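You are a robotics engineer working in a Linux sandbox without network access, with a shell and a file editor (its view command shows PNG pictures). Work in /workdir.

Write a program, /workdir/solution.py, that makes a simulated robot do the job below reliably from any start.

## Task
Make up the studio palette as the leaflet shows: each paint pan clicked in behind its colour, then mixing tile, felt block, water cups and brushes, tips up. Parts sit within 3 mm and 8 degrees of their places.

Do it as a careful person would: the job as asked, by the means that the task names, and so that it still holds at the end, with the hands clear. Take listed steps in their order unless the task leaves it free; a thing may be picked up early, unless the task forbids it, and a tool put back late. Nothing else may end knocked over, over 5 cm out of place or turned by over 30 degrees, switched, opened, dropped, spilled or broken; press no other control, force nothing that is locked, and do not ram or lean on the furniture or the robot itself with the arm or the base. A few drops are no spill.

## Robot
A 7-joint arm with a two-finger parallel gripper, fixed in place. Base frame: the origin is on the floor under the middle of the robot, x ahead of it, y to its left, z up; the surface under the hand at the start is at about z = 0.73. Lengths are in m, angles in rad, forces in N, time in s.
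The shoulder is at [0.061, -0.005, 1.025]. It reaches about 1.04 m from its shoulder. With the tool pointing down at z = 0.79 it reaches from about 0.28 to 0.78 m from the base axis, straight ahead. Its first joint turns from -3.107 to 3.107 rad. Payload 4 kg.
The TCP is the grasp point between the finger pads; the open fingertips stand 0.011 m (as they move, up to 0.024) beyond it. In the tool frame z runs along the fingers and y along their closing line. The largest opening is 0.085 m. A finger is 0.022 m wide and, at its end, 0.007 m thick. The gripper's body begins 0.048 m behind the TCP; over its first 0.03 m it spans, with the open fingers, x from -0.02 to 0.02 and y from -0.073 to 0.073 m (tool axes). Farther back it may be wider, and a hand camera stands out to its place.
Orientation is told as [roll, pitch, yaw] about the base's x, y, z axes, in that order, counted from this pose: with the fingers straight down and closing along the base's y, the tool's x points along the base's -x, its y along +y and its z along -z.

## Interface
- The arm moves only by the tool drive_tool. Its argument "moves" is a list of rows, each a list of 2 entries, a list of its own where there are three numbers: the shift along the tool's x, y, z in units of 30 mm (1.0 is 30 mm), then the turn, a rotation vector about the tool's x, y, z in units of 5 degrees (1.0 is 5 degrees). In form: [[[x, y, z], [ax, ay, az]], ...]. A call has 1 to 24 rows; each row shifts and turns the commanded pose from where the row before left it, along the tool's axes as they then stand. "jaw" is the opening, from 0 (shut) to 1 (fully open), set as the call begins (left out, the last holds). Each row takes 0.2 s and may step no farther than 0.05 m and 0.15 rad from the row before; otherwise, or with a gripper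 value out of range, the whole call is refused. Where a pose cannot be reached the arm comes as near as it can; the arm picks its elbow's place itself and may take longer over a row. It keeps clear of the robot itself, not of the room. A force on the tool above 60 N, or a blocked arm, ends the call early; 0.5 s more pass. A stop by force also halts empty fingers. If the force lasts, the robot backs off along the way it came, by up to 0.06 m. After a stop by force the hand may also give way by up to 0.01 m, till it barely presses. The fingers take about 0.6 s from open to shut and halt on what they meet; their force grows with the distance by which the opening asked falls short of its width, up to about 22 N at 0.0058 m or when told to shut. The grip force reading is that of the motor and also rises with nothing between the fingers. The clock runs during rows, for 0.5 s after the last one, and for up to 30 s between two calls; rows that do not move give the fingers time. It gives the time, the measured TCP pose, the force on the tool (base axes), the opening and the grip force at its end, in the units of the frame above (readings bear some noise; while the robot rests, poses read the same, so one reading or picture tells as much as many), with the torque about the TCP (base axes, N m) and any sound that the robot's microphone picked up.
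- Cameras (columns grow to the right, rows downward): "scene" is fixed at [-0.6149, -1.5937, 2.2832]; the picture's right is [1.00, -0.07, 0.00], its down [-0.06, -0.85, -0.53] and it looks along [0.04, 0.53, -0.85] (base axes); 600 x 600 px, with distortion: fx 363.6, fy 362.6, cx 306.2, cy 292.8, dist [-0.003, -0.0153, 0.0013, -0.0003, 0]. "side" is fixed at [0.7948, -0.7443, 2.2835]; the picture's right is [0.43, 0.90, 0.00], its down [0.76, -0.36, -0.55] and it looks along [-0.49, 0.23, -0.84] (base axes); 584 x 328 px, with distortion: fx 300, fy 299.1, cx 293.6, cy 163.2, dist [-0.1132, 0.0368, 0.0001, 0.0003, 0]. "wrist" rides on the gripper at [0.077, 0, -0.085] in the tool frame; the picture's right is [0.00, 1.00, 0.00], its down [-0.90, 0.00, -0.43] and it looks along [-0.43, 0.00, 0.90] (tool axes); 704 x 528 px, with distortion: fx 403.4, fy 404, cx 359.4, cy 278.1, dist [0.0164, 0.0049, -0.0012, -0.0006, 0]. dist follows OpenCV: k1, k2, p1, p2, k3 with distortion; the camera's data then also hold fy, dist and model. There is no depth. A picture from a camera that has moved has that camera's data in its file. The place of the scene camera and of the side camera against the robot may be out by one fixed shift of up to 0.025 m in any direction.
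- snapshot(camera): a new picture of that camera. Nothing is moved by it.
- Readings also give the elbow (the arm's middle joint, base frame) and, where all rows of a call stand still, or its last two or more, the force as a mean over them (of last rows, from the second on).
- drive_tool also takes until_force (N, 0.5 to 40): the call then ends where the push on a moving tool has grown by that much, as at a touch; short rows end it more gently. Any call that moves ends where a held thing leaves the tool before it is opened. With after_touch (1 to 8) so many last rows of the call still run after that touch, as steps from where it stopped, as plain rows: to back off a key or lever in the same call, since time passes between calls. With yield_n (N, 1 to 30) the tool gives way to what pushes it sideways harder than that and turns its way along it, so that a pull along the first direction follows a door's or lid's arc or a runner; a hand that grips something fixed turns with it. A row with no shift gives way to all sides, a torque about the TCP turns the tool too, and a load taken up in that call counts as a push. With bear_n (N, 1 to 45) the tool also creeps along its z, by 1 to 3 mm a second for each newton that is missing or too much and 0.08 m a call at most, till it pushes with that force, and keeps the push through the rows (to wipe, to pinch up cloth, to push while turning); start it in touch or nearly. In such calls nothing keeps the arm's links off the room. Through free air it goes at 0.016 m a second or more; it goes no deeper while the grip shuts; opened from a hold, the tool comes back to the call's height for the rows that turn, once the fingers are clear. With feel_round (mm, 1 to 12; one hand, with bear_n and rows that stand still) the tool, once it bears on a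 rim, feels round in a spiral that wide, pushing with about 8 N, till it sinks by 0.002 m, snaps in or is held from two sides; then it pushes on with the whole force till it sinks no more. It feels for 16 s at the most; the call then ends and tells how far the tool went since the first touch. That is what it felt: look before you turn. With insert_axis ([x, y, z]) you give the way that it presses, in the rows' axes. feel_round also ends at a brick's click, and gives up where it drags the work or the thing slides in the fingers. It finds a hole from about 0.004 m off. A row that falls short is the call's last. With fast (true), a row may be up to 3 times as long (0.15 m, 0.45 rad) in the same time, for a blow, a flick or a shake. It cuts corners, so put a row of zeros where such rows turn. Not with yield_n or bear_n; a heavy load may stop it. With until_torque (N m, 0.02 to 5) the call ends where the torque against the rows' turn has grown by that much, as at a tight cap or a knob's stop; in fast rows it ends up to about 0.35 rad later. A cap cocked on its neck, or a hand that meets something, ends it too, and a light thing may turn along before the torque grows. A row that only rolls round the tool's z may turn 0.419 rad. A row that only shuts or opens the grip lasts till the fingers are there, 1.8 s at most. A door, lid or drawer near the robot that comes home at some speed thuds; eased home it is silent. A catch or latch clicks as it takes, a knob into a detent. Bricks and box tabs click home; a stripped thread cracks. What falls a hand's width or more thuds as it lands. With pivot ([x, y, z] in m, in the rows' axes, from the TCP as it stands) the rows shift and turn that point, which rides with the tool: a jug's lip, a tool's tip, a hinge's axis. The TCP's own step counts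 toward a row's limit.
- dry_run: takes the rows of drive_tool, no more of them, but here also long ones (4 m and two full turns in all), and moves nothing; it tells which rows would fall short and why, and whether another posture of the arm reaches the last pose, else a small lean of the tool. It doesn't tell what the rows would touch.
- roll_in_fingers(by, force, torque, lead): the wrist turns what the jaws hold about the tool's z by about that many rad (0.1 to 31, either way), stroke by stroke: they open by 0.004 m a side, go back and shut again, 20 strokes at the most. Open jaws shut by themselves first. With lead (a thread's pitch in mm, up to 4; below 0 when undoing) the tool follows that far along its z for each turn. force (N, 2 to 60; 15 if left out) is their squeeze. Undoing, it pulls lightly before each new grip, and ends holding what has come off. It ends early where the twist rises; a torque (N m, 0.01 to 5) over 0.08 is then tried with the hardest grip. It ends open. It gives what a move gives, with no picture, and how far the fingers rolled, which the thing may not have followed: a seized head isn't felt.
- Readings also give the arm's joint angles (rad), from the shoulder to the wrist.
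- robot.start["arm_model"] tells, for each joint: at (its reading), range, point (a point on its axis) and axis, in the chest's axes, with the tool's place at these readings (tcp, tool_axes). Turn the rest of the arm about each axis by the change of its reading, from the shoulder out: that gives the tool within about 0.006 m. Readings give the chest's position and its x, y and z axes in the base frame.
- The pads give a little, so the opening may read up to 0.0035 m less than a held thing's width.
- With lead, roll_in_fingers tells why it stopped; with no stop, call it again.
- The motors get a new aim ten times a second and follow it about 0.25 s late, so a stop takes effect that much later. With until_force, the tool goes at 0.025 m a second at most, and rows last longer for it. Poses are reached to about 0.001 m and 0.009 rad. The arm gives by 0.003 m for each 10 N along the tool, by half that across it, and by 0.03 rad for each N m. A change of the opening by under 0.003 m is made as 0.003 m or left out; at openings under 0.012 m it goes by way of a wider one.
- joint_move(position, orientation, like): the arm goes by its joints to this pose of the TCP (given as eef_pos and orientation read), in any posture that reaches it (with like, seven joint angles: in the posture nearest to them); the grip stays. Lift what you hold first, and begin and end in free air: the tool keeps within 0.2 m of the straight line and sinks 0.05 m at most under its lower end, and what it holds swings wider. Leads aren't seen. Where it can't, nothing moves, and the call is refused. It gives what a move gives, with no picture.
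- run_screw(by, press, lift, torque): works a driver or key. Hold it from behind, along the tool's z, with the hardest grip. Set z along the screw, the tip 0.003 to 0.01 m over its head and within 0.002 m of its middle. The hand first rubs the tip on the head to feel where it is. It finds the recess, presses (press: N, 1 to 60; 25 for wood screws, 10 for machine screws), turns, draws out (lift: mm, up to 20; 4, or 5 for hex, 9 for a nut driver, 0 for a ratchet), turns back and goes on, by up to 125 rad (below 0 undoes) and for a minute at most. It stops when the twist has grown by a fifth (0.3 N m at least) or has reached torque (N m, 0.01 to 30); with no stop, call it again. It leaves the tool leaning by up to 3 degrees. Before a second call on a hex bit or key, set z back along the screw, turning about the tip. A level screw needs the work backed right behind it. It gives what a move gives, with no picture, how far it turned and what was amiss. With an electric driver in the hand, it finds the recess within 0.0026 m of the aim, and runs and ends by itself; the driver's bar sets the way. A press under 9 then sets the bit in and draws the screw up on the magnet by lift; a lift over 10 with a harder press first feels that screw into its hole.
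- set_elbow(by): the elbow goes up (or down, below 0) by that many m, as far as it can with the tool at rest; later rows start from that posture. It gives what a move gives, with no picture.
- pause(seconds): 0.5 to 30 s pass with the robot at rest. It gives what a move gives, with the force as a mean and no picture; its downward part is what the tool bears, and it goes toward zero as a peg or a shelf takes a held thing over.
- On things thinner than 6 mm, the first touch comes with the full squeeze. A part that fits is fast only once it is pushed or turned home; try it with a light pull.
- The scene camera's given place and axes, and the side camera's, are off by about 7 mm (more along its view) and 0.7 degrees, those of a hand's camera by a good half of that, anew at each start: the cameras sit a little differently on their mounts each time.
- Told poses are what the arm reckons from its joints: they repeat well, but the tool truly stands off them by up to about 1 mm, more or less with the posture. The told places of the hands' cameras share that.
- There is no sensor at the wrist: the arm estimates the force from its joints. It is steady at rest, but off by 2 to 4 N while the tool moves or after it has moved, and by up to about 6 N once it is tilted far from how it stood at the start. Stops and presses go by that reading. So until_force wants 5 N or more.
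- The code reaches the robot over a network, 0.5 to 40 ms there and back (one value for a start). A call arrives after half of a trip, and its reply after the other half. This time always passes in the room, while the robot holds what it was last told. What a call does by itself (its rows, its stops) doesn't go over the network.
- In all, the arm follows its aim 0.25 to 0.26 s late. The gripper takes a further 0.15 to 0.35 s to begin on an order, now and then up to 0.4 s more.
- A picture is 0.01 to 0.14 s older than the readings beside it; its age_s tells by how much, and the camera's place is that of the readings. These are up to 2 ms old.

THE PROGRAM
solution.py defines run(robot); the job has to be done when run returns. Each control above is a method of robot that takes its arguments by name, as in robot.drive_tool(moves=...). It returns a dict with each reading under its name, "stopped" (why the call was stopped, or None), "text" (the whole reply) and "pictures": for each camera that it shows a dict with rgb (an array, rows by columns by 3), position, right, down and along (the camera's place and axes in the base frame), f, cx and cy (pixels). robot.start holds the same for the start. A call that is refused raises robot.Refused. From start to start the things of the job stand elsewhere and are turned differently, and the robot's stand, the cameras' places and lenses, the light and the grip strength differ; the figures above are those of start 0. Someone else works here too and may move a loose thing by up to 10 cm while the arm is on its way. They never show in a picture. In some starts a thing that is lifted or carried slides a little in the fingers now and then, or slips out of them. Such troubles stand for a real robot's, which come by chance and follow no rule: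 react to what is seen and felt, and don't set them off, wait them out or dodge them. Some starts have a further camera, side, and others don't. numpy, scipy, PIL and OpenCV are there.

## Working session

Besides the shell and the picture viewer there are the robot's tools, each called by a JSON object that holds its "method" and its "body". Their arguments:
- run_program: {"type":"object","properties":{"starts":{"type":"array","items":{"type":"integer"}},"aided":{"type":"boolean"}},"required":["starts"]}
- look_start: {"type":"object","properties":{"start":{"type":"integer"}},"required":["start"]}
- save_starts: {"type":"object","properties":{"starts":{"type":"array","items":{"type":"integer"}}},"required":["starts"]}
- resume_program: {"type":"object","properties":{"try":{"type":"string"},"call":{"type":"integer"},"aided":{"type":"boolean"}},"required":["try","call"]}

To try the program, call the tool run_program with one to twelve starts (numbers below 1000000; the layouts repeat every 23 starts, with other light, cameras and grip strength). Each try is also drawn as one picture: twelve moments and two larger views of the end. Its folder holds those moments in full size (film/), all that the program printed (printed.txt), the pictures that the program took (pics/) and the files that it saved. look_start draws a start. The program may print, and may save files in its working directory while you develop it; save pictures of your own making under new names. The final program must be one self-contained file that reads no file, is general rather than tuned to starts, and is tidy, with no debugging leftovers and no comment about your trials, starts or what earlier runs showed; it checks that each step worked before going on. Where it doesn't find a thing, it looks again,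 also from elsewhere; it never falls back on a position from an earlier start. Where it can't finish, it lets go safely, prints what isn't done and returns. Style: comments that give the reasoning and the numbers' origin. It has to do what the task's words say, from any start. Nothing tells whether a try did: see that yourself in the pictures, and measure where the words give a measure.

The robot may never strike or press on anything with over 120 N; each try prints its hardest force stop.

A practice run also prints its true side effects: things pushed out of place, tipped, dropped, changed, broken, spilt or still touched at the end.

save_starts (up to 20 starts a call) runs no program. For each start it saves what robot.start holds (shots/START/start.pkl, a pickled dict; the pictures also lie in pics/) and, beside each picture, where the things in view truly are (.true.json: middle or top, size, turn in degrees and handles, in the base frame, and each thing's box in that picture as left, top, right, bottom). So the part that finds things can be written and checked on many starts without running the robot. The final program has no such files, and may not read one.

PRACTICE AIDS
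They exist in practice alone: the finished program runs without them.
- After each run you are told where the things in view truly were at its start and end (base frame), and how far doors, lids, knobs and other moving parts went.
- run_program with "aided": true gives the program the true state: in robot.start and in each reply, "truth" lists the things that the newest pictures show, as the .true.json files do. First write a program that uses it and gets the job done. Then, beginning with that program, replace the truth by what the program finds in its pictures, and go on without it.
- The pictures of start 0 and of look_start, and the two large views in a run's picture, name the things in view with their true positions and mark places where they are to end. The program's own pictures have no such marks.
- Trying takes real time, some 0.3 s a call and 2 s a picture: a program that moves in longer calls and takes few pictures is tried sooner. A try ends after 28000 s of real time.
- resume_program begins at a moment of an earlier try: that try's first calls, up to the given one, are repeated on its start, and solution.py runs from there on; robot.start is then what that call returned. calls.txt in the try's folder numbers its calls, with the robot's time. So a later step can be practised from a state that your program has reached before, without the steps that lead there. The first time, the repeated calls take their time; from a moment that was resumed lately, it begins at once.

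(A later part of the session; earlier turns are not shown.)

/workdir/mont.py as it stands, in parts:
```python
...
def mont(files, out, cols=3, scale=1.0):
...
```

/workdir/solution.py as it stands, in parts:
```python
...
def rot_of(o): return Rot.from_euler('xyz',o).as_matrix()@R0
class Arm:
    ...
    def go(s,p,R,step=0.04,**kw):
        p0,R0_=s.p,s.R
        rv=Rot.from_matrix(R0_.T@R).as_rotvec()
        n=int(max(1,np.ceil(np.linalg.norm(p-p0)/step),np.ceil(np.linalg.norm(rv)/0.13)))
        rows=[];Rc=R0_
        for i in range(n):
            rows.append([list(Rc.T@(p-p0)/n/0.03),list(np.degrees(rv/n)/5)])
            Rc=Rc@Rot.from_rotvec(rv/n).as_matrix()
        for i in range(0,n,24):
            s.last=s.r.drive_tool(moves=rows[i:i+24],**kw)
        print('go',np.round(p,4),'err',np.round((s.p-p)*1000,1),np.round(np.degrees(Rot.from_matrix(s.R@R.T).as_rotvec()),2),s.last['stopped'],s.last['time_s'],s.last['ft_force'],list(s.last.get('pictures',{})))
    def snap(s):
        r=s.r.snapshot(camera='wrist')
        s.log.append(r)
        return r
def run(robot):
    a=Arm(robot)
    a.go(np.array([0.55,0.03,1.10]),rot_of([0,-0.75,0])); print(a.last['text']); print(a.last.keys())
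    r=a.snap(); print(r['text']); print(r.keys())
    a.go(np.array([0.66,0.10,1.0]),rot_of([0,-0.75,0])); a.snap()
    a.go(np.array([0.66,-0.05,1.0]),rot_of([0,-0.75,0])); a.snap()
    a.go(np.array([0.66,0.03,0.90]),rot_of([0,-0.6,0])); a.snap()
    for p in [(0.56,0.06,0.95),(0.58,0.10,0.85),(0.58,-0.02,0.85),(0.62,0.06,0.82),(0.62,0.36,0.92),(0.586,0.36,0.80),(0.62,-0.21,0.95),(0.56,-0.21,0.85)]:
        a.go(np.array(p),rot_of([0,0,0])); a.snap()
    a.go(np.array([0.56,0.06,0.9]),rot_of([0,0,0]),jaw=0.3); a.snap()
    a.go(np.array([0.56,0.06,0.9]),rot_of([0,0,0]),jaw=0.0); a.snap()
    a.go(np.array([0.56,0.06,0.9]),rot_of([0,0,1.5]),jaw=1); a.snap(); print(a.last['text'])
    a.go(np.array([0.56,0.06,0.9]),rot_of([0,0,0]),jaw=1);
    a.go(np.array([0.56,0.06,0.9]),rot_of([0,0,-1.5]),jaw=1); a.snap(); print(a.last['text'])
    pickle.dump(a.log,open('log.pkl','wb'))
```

View /workdir/v/a.png

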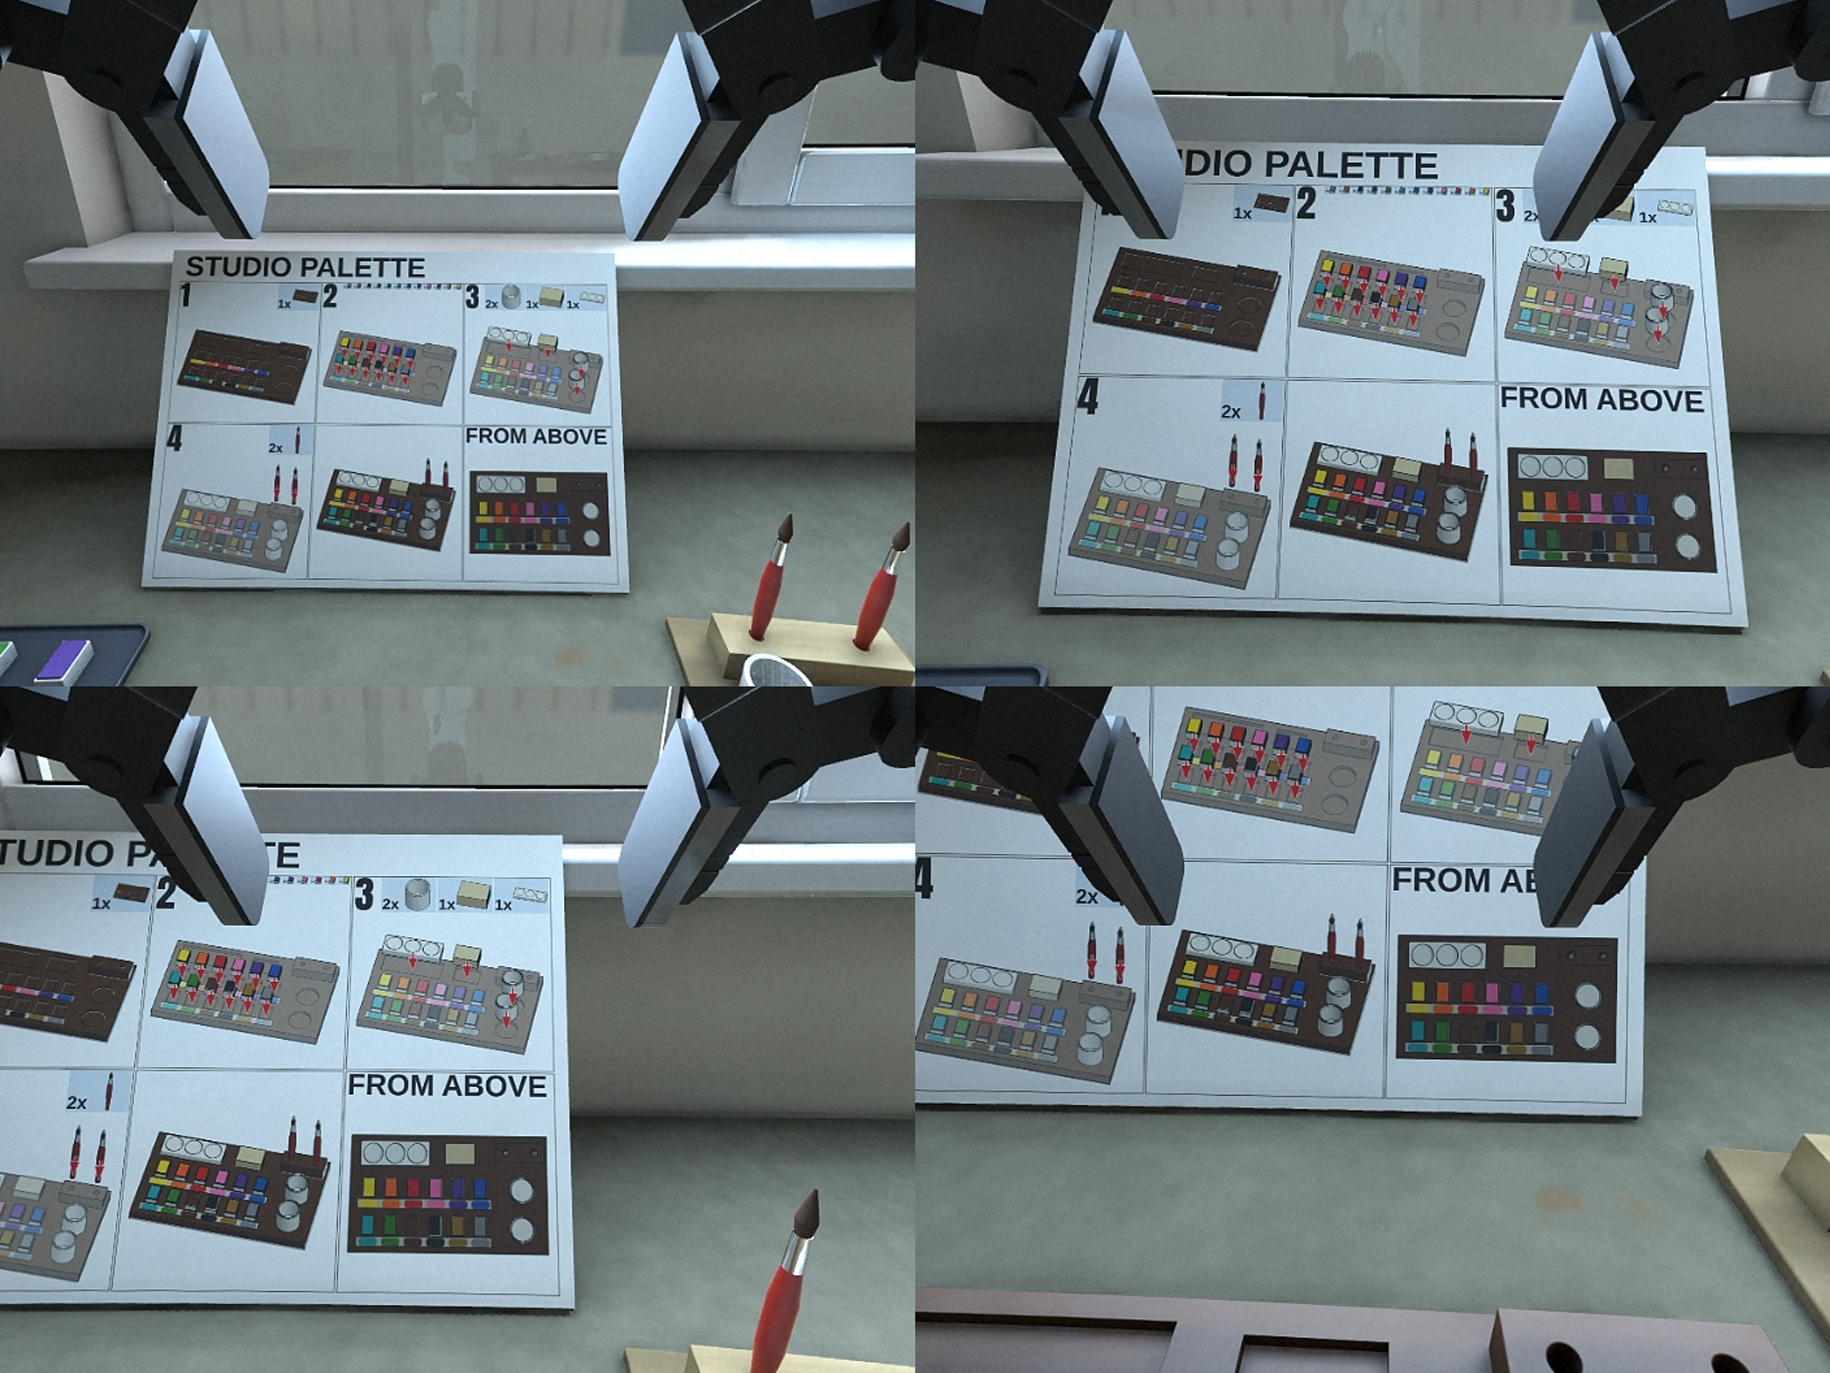

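View /workdir/v/b.png

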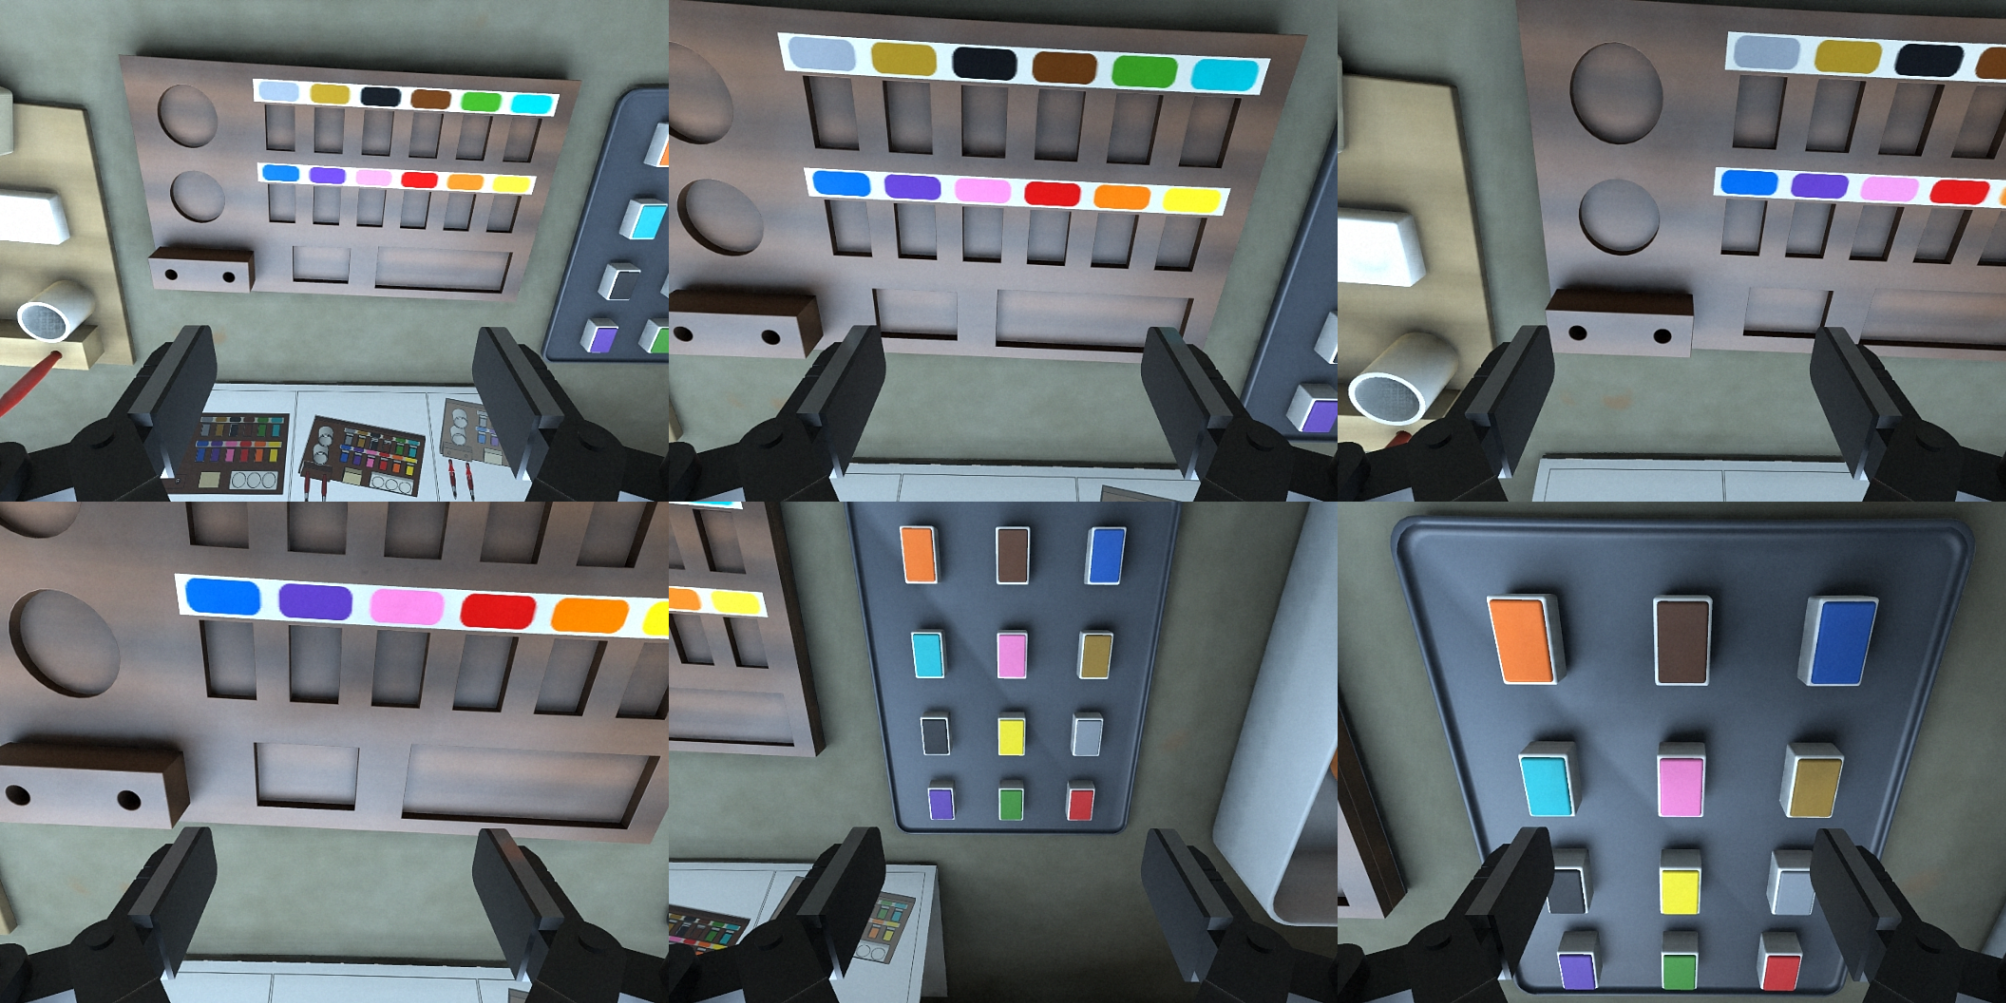

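View /workdir/v/c.png

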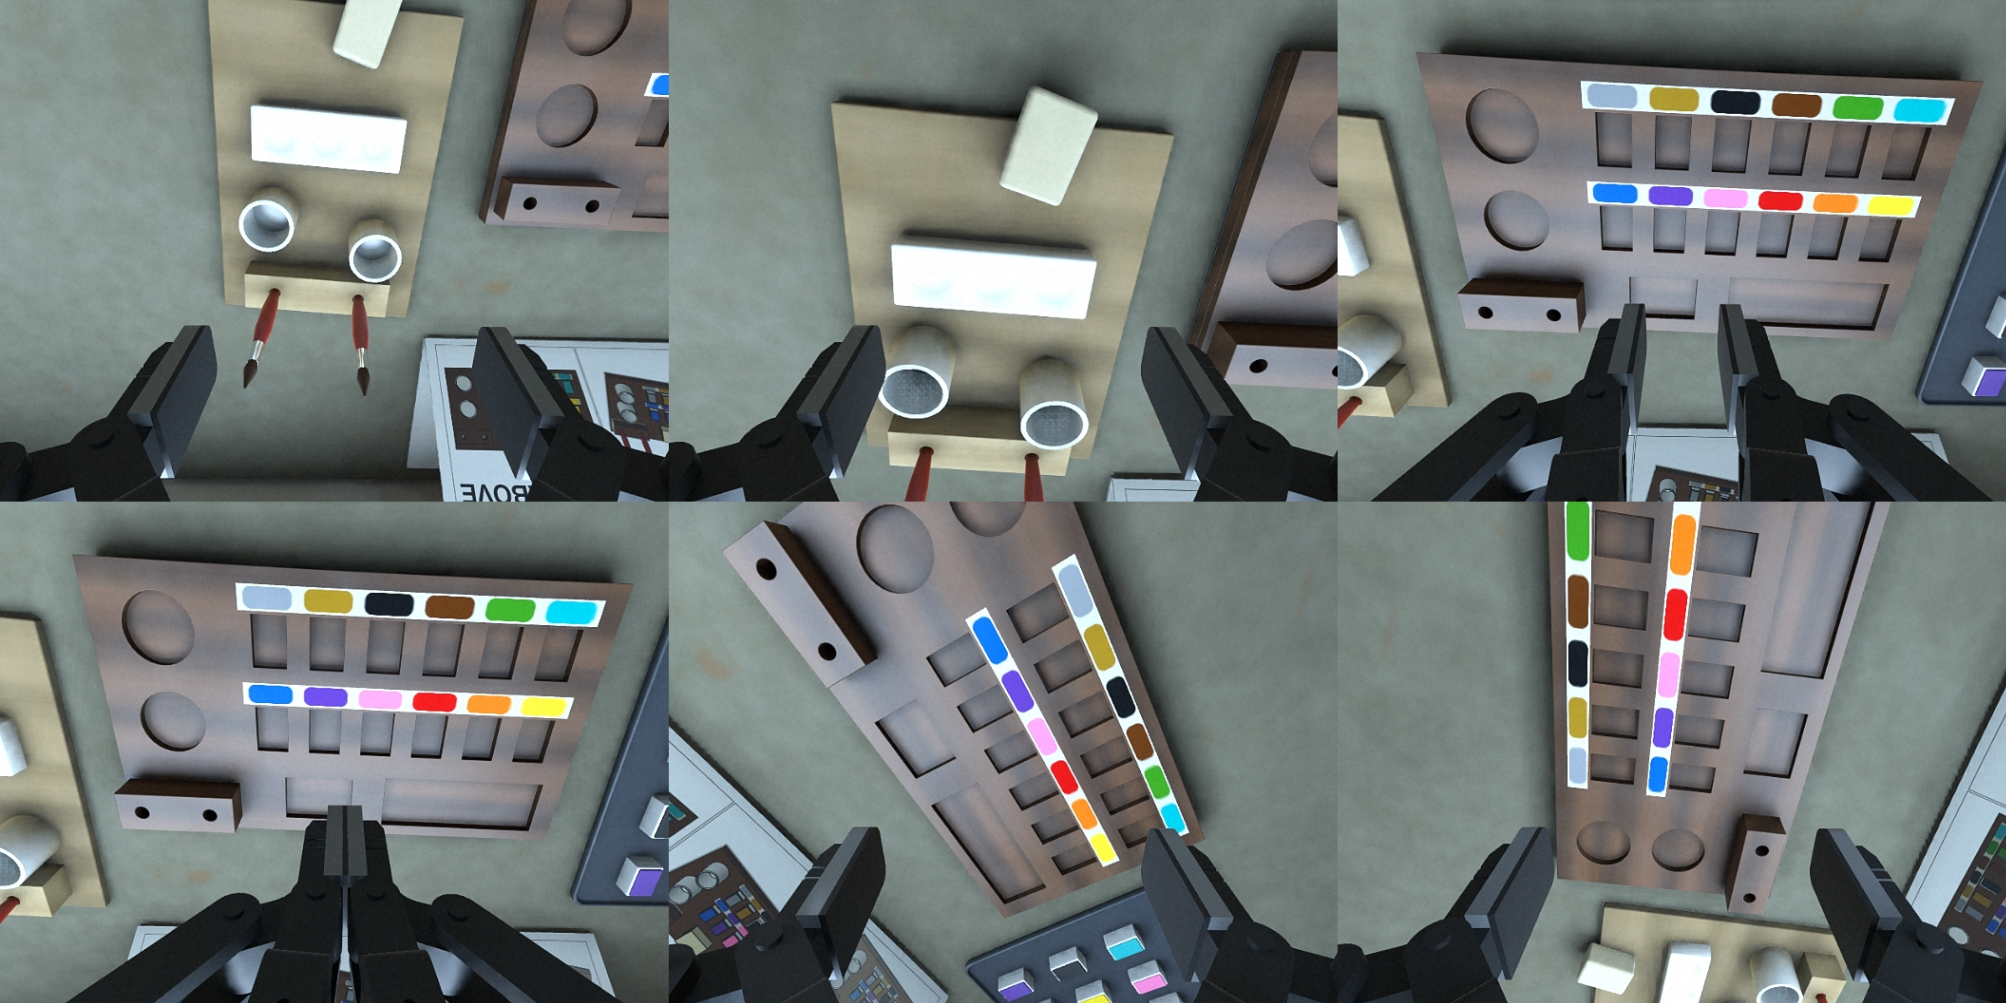

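```bash
cd /workdir; cat > geo.py <<'E'
import numpy as np, cv2, pickle
from scipy.spatial.transform import Rotation as Rot
def cam_pose(pic,cal=np.zeros(6)):
    R=np.stack([pic['right'],pic['down'],pic['along']],1).astype(float)
    U,_,Vt=np.linalg.svd(R); R=U@Vt
    return np.array(pic['position'])+R@cal[:3], R@Rot.from_rotvec(cal[3:]).as_matrix()
def project(pic,P,cal=np.zeros(6)):
    c,R=cam_pose(pic,cal)
    q=(P-c)@R
    x,y=q[...,0]/q[...,2],q[...,1]/q[...,2]
    k1,k2,p1,p2,k3=pic['dist']
    r2=x*x+y*y; g=1+r2*(k1+r2*(k2+r2*k3))
    return np.stack([pic['f']*(x*g+2*p1*x*y+p2*(r2+2*x*x))+pic['cx'],pic['fy']*(y*g+p1*(r2+2*y*y)+2*p2*x*y)+pic['cy']],-1)
def Rz(a): return np.array([[np.cos(a),-np.sin(a),0],[np.sin(a),np.cos(a),0],[0,0,1]])
def rectify(pic,pose,z,xr,yr,res,cal=np.zeros(6)):
    X,Y=np.meshgrid(np.arange(xr[0],xr[1],res),np.arange(yr[1],yr[0],-res))
    P=np.stack([X,Y,0*X],-1)@Rz(pose[2]).T+[pose[0],pose[1],z]
    uv=project(pic,P,cal).astype(np.float32)
    return cv2.remap(pic['rgb'],uv[...,0],uv[...,1],cv2.INTER_CUBIC)
E
python3 - <<'E'
from geo import *
L=pickle.load(open('runs/004_start0/log.pkl','rb'))
P=[l['pictures']['wrist'] for l in L]
im=rectify(P[12],(0.566,0.063,np.radians(-93)),0.748,(-0.17,0.17),(-0.1,0.1),0.0002)[:,:,::-1].copy()
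for x in np.arange(-160,170,20):
    u=int((x+170)*5); cv2.line(im,(u,0),(u,15),(0,255,255)); cv2.putText(im,str(x),(u-15,30),0,0.5,(0,255,255))
for y in np.arange(-80,100,20):
    v=int((100-y)*5); cv2.line(im,(0,v),(15,v),(0,255,255)); cv2.putText(im,str(y),(18,v+5),0,0.5,(0,255,255))
cv2.imwrite('v/a.png',im)
E
```

```text
(no output)
```

View /workdir/v/a.png

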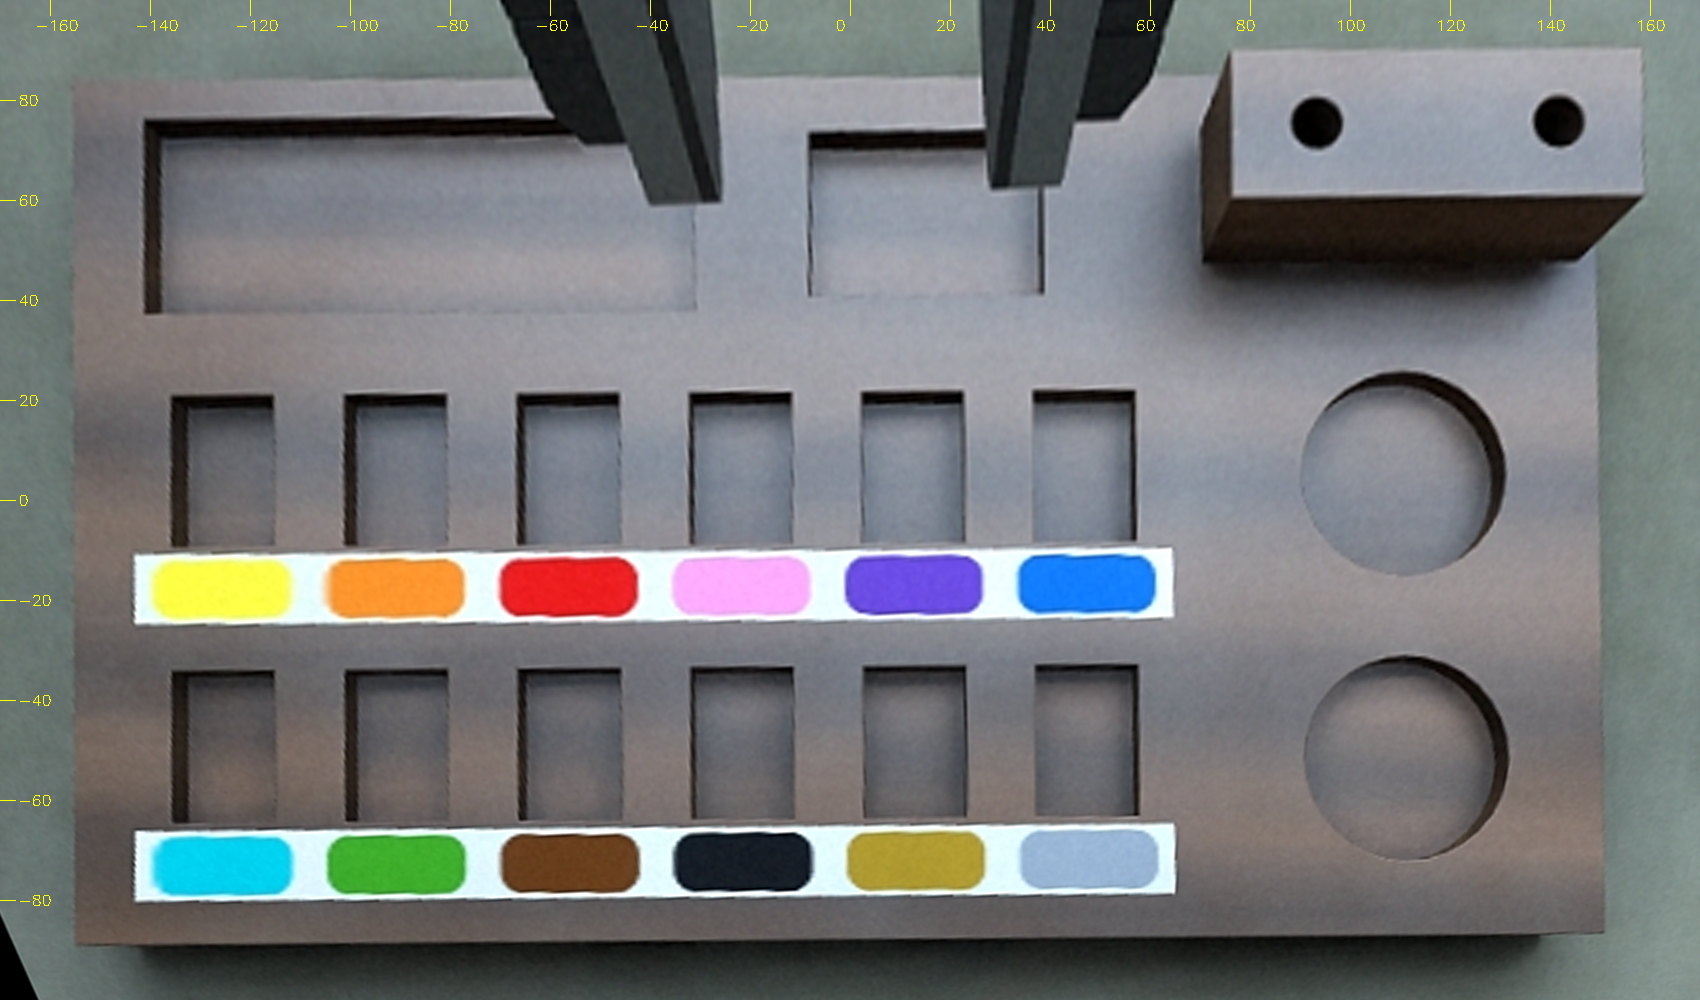

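```bash
cd /workdir; cat > fitgeo.py <<'E'
from geo import *
import sys
from scipy.optimize import least_squares
from scipy.ndimage import map_coordinates, gaussian_filter1d
G0=dict(sx0=-143.,sx1=67.,s1a=-80.,s1b=-65.5,s2a=-24.,s2b=-9.5,px0=-125.5,pitch=35.,pw=21.,pl=31.,py1=-48.,py2=8.,dp=6.,
  tx=-85.,ty=59.,tw=111.,tl=39.,dt=6.,fx=17.5,fy=59.,fw=47.,fl=33.,df=6.,cx=115.,cy1=-51.,cy2=6.,cr=20.7,dc=6.,hx1=90.,hx2=135.,hy=64.,hr=4.8,hz=26.5,bx0=75.,bx1=150.,by0=51.,by1=77.,W=310.,H=176.,sz=0.3,ox=0.,oy=0.)
def seg(a,b,n,inn):
    t=np.linspace(0.12,0.88,n)[:,None]; return np.array(a)*(1-t)+np.array(b)*t, np.tile(inn,(n,1))
def rect(x0,x1,y0,y1,z,nx,ny):
    S=[seg((x0,y0,z),(x1,y0,z),nx,(0,1,0)),seg((x0,y1,z),(x1,y1,z),nx,(0,-1,0)),seg((x0,y0,z),(x0,y1,z),ny,(1,0,0)),seg((x1,y0,z),(x1,y1,z),ny,(-1,0,0))]
    return np.vstack([s[0] for s in S]),np.vstack([s[1] for s in S]).astype(float)
def circ(x,y,r,z,n):
    a=np.arange(n)*2*np.pi/n; N=np.stack([np.cos(a),np.sin(a),0*a],1); return N*r+[x,y,z],-N
def model(g):
    M=[]
    def add(PN,kind,pol,depth=0): M.append((PN[0],PN[1],np.full(len(PN[0]),kind),np.full(len(PN[0]),pol),np.full(len(PN[0]),depth)))
    add(rect(g['sx0'],g['sx1'],g['s1a'],g['s1b'],g['sz'],30,4),'strip',1)
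    add(rect(g['sx0'],g['sx1'],g['s2a'],g['s2b'],g['sz'],30,4),'strip',1)
    for lo in (0,1):
        k='low' if lo else 'rim'; pol=1 if lo else -1
        for y in (g['py1'],g['py2']):
            for i in range(6):
                x=g['px0']+i*g['pitch']; add(rect(x-g['pw']/2,x+g['pw']/2,y-g['pl']/2,y+g['pl']/2,-lo*g['dp'],4,5),k,pol,g['dp'])
        add(rect(g['tx']-g['tw']/2,g['tx']+g['tw']/2,g['ty']-g['tl']/2,g['ty']+g['tl']/2,-lo*g['dt'],14,6),k,pol,g['dt'])
        add(rect(g['fx']-g['fw']/2,g['fx']+g['fw']/2,g['fy']-g['fl']/2,g['fy']+g['fl']/2,-lo*g['df'],8,6),k,pol,g['df'])
        for y in (g['cy1'],g['cy2']): add(circ(g['cx'],y,g['cr'],-lo*g['dc'],32),k,pol,g['dc'])
    for x in (g['hx1'],g['hx2']): add(circ(x,g['hy'],g['hr'],g['hz'],16),'hole',-1)
    add(rect(g['bx0'],g['bx1'],g['by0'],g['by1'],g['hz'],12,6),'block',1)
    add(rect(g['ox']-g['W']/2,g['ox']+g['W']/2,g['oy']-g['H']/2,g['oy']+g['H']/2,0,30,16),'outer',0)
    return [np.concatenate([m[i] for m in M]) for i in range(5)]
def world(P,pose): return P*1e-3@Rz(pose[2]).T+[pose[0],pose[1],pose[3]]
def measure(pic,cal,pose,g,rng):
    P,N,kind,pol,dep=model(g)
    W=world(P,pose); uv=project(pic,W,cal)
    T=np.cross(N,[0,0,1.]); t=project(pic,world(P+T*.1,pose),cal)-uv; t/=np.linalg.norm(t,axis=1)[:,None]
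    n=np.stack([-t[:,1],t[:,0]],1); n*=np.sign(((project(pic,world(P+N*.1,pose),cal)-uv)*n).sum(1))[:,None]
    wall=((project(pic,world(P-np.outer(dep,[0,0,1]),pose),cal)-uv)*n).sum(1)
    ok=(uv[:,0]>8)&(uv[:,0]<696)&(uv[:,1]>8)&(uv[:,1]<315)
    ok|=(uv[:,0]>240)&(uv[:,0]<480)&(uv[:,1]<520)&(uv[:,1]>300)&pic['open']
    ok&=~np.isin(kind,['rim','low'])|(wall>3.5)
    rgb=pic['rgb'].astype(np.float32); gray=rgb.mean(2)
    s=np.arange(-rng-2,rng+2.01,0.25)
    pts=uv[:,None,None]+s[None,:,None,None]*n[:,None,None]+np.arange(-2,2.1)[None,None,:,None]*t[:,None,None]
    prof=map_coordinates(gray,[pts[...,1],pts[...,0]],order=1,mode='nearest').mean(2)
    ch=map_coordinates(rgb[...,0]-rgb[...,1],[pts[...,1],pts[...,0]],order=1,mode='nearest').mean(2)*4
    prof[kind=='outer']=ch[kind=='outer']; pol=np.where(kind=='outer',1,pol)
    d=gaussian_filter1d(prof,2,axis=1,order=1)*4*pol[:,None]
    i=d[:,8:-8].argmax(1)+8; r=np.arange(len(i))
    a,b,c=d[r,i-1],d[r,i],d[r,i+1]
    off=s[i]+0.25*0.5*(a-c)/np.minimum(a-2*b+c,-1e-6)
    ok&=(b>8)&(b>=a)&(b>=c)
    return np.where(ok)[0],(uv+off[:,None]*n)[ok],n[ok],kind[ok]
def solve(pics,pose,g,free,cal=np.zeros(6),its=(14,8,4,3,2,2),fixz=False):
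    n=len(pics); e=np.zeros((n,6)); g=dict(g); pose=np.array(pose); cal=cal.copy(); bias=0
    for rng in its:
        fr=free if rng<=4 else []
        ms=[measure(p,cal+e[k],pose,g,rng) for k,p in enumerate(pics)]
        if rng>4: ms=[tuple(a[m[3]=='strip'] for a in m) for m in ms]
        def un(x): return x[:4]*[1e-3,1e-3,1e-2,1e-3]+pose,x[4:10]*1e-3+cal,x[10:10+6*n].reshape(n,6)*1e-3+e,{**g,**{k:g[k]+v for k,v in zip(fr,x[10+6*n:])}}
        def res(x):
            po,ca,ee,gg=un(x); W=world(model(gg)[0],po); out=[]
            for k,(p,m) in enumerate(zip(pics,ms)):
                r=((project(p,W[m[0]],ca+ee[k])-m[1])*m[2]).sum(1)/0.3*np.where(m[3]=='outer',0.3,1)
                out.append(np.sign(r)*np.sqrt(2*np.log1p(r*r/2)))
            return np.concatenate(out+[(ee/([4e-4]*3+[6e-4]*3)).ravel(),ca/([3e-3]*3+[6e-3]*3),x[10+6*n:]*0.1])
        R=least_squares(res,np.zeros(10+6*n+len(fr)),max_nfev=8)
        pose,cal,e,g=un(R.x)
        print(rng,len(R.fun),np.std(R.fun).round(2),pose.round(4),np.degrees(pose[2]).round(2),(cal*1e3).round(1))
    return pose,cal,e,g,ms
if __name__=='__main__':
    L=pickle.load(open('runs/004_start0/log.pkl','rb'))
    P=[l['pictures']['wrist'] for l in L]
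    for i,p in enumerate(P): p['open']=i not in(12,13)
    pics=[P[i] for i in (4,5,6,7,13,14,15,10,8)]
    free=[k for k in G0 if k not in('px0','py1')]
    pose,cal,e,g,ms=solve(pics,(0.564,0.064,np.radians(-92.7),0.7455),G0,free,its=(14,8,5,4,4,4,3,2,2))
    print((e*1e3).round(2)); print({k:round(float(v),2) for k,v in g.items()})
    from mont import mont
    out=[]
    for k,p in enumerate(pics[:4]):
        im=cv2.resize(p['rgb'][:,:,::-1],None,fx=2,fy=2,interpolation=cv2.INTER_CUBIC)
        for u in project(p,world(model(g)[0],pose),cal+e[k]): cv2.circle(im,tuple(int(v) for v in np.clip(u*2+1,-1e4,1e4)),1,(0,255,0),-1)
        for u in ms[k][1]: cv2.circle(im,tuple(int(v) for v in u*2+1),1,(0,0,255),-1)
        out.append(im)
    mont(out[1:4:2],'v/a.png',1)
E
time python3 fitgeo.py
```

```text
14 860 0.94 [ 0.5666  0.0629 -1.6168  0.7449] -92.64 [-0.8 -0.5 -0.9 -1.2 -1.1 -0.2]
8 878 0.69 [ 0.5666  0.0624 -1.619   0.7442] -92.76 [ 0.7 -2.5 -1.3 -9.4 -8.1 -0.7]
5 878 0.7 [ 0.5666  0.0624 -1.6191  0.7442] -92.77 [  0.7  -2.6  -1.4 -10.1  -8.   -0.6]
4 2378 0.59 [ 0.5655  0.0625 -1.6169  0.745 ] -92.64 [-0.3 -2.2 -1.3 -8.8 -4.  -1.5]
4 2529 0.49 [ 0.5655  0.0626 -1.6168  0.7451] -92.64 [-0.1 -2.2 -1.2 -8.8 -4.3 -1.6]
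4 2530 0.49 [ 0.5655  0.0626 -1.6168  0.7451] -92.64 [-0.1 -2.2 -1.2 -8.8 -4.3 -1.6]
3 2528 0.48 [ 0.5655  0.0626 -1.6168  0.7451] -92.64 [-0.1 -2.2 -1.2 -8.8 -4.3 -1.6]
2 2522 0.47 [ 0.5655  0.0626 -1.6168  0.7451] -92.64 [-0.1 -2.2 -1.2 -8.8 -4.3 -1.6]
2 2523 0.47 [ 0.5655  0.0626 -1.6168  0.7451] -92.64 [-0.1 -2.2 -1.2 -8.8 -4.3 -1.6]
[[ 0.02  0.8  -0.43 -1.38 -0.52 -1.03]
 [-0.52 -0.19  0.86  1.51 -0.08  0.02]
 [ 0.54 -0.22 -0.23 -0.03  1.21  0.32]
 [ 0.64  0.11 -0.59 -0.01 -0.02 -2.18]
 [-0.32  0.21  0.11 -0.02 -0.33  0.02]
 [-0.37  0.17  0.13 -1.02 -0.    1.01]
 [ 0.08  0.19  0.22 -0.   -0.29  1.73]
 [-0.25 -0.55 -0.1   0.45 -0.18 -0.05]
 [ 0.17 -0.55  0.01  0.42  0.18  0.15]]
{'sx0': -143.11, 'sx1': 66.78, 's1a': -78.5, 's1b': -64.4, 's2a': -22.58, 's2b': -8.46, 'px0': -125.5, 'pitch': 34.95, 'pw': 20.94, 'pl': 31.36, 'py1': -48.0, 'py2': 8.26, 'dp': 5.77, 'tx': -85.36, 'ty': 60.43, 'tw': 112.05, 'tl': 39.86, 'dt': 5.72, 'fx': 17.29, 'fy': 60.94, 'fw': 47.8, 'fl': 32.64, 'df': 5.8, 'cx': 114.19, 'cy1': -51.35, 'cy2': 6.57, 'cr': 20.72, 'dc': 5.8, 'hx1': 89.23, 'hx2': 134.17, 'hy': 63.57, 'hr': 4.68, 'hz': 21.84, 'bx0': 73.62, 'bx1': 149.67, 'by0': 49.81, 'by1': 77.24, 'W': 309.67, 'H': 175.94, 'sz': 0.32, 'ox': -0.69, 'oy': 0.56}
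real	0m28.143s
user	0m34.258s
sys	0m0.248s
```

View /workdir/v/a.png

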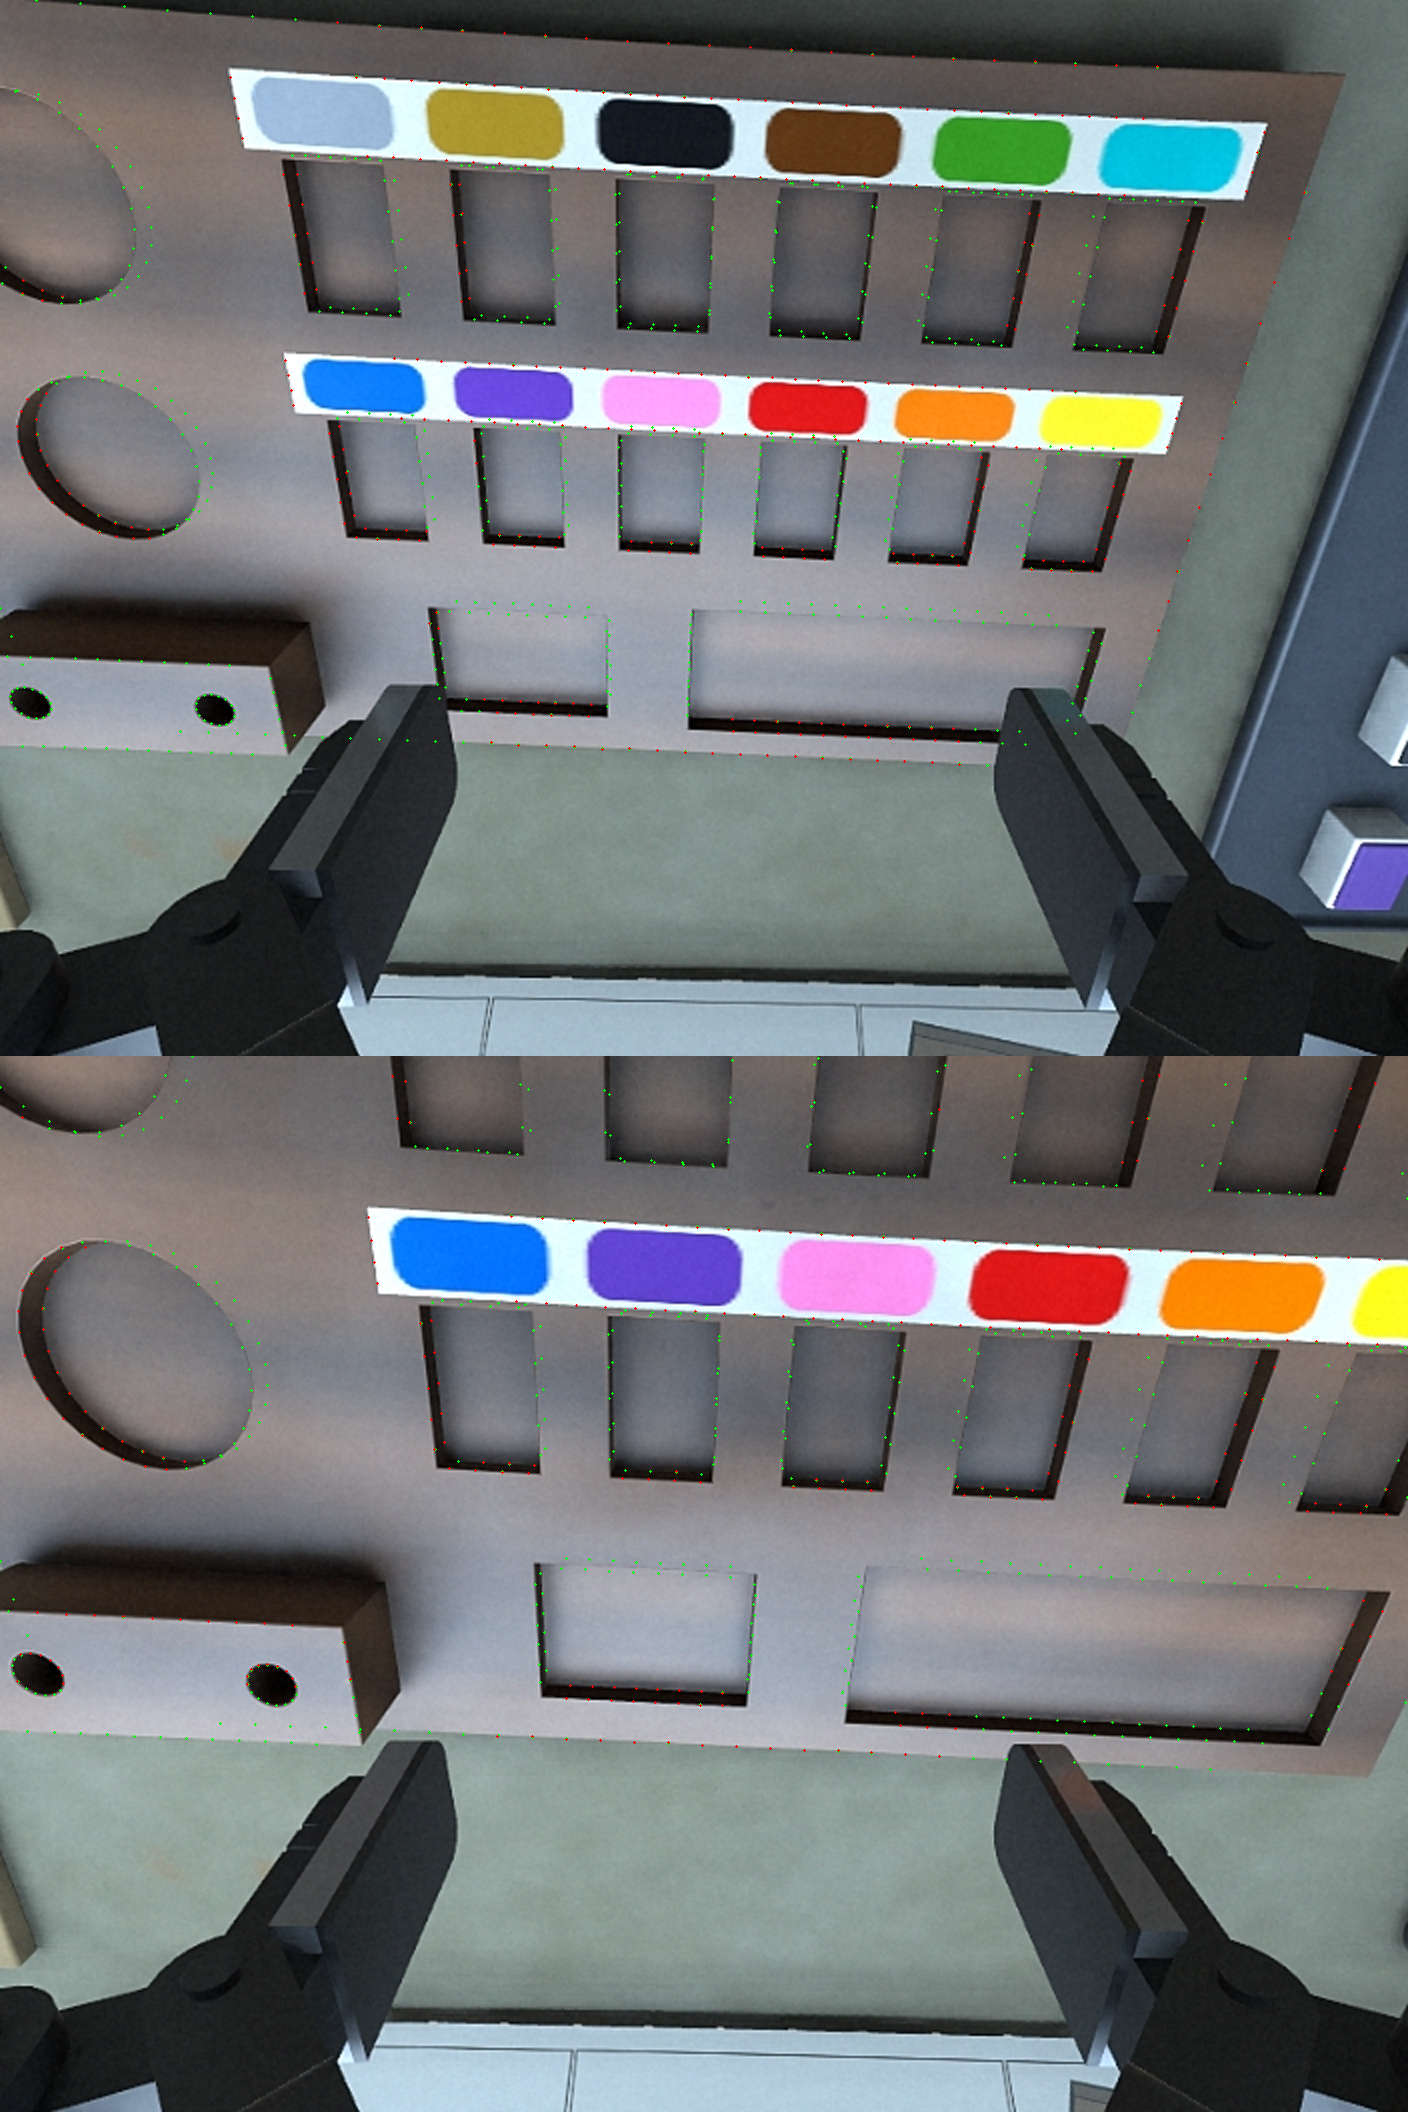

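```bash
cd /workdir; python3 - <<'E'
s=open('solution.py').read()
s=s[:s.index('def run(robot)')]
open('exp_base.py','w').write(s)
open('solution.py','w').write(s+'''
def run(robot):
    a=Arm(robot)
    def rel(d,n=1,**kw):
        p0=a.p
        a.last=robot.drive_tool(moves=[[list(a.R.T@np.array(d)/n/30),[0,0,0]]]*n,**kw)
        print('rel',d,'got',np.round((a.p-p0)*1000,1),a.p,a.last['orientation'],a.last['stopped'],a.last['time_s'],a.last['ft_force'],a.last['grip_width'],a.last['gripper_force'])
    I=rot_of([0,0,0])
    a.go(np.array([0.56,0.06,0.80]),I,jaw=0)
    for i in range(3): rel([0,0,0])
    for ax in range(3):
        for d in [.3,.3,.3,.3,-.3,-.3,-.3,-.3,1,1,-1,-1]:
            v=[0,0,0]; v[ax]=d; rel(v)
    for w in (0,0.02,0.04,0.06,0.085):
        a.go(np.array([0.45,0.06,0.80]),I,jaw=w/0.085)
        a.go(np.array([0.45,0.06,0.765]),I)
        rel([0,0,-30],6,until_force=5)
        r=robot.pause(seconds=0.5); print(r['eef_pos'],r['ft_force'],r['grip_width']); a.last=r
        rel([0,0,30])
    a.go(np.array([0.56,-0.01,0.80]),I,jaw=0)
    rel([0,0,-40],8,until_force=5); print(a.last['text'])
    r=robot.pause(seconds=0.5); print(r['eef_pos'],r['ft_force'],r['grip_width']); a.last=r
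    a.snap()
    rel([0,0,30])
    a.go(np.array([0.644,0.36,0.80]),I,jaw=0.036/0.085); rel([0,0,0]); a.snap()
    a.go(np.array([0.644,0.36,0.766]),I); a.snap()
    rel([0,0,0],jaw=0); print(a.last['text']); a.snap()
    a.go(np.array([0.644,0.36,0.80]),I); a.snap()
    yaw=np.radians(-92.64); c,s=np.cos(yaw),np.sin(yaw)
    x,y=0.5661+c*-0.125-s*0.008,0.0633+s*-0.125+c*0.008
    I=rot_of([0,0,yaw+np.pi/2])
    a.go(np.array([x,y,0.80]),I); a.snap()
    a.go(np.array([x,y,0.778]),I); a.snap()
    rel([0,0,-14],7,until_force=6); print(a.last['text']); a.snap()
    a.last=robot.drive_tool(moves=[[[0,0,0],[0,0,0]]]*3,bear_n=20,feel_round=3); print(a.last['text']); a.snap()
    rel([0,0,0],jaw=0.028/0.085); print(a.last['text']); a.snap()
    rel([0,0,40]); a.snap()
    a.go(np.array([0.55,0.06,0.88]),rot_of([0,0,-1.5]),jaw=1); rel([0,0,0]); a.snap()
    a.go(np.array([0.55,0.06,0.88]),rot_of([0,0,-3.1])); rel([0,0,0]); a.snap()
    a.go(np.array([0.53,0.0,0.84]),rot_of([0,0,-3.1])); rel([0,0,0]); a.snap()
    a.go(np.array([0.57,0.12,0.84]),rot_of([0,0,-3.1])); rel([0,0,0]); a.snap()
    pickle.dump(a.log,open('log.pkl','wb'))
''')
E
```

```text
(no output)
```

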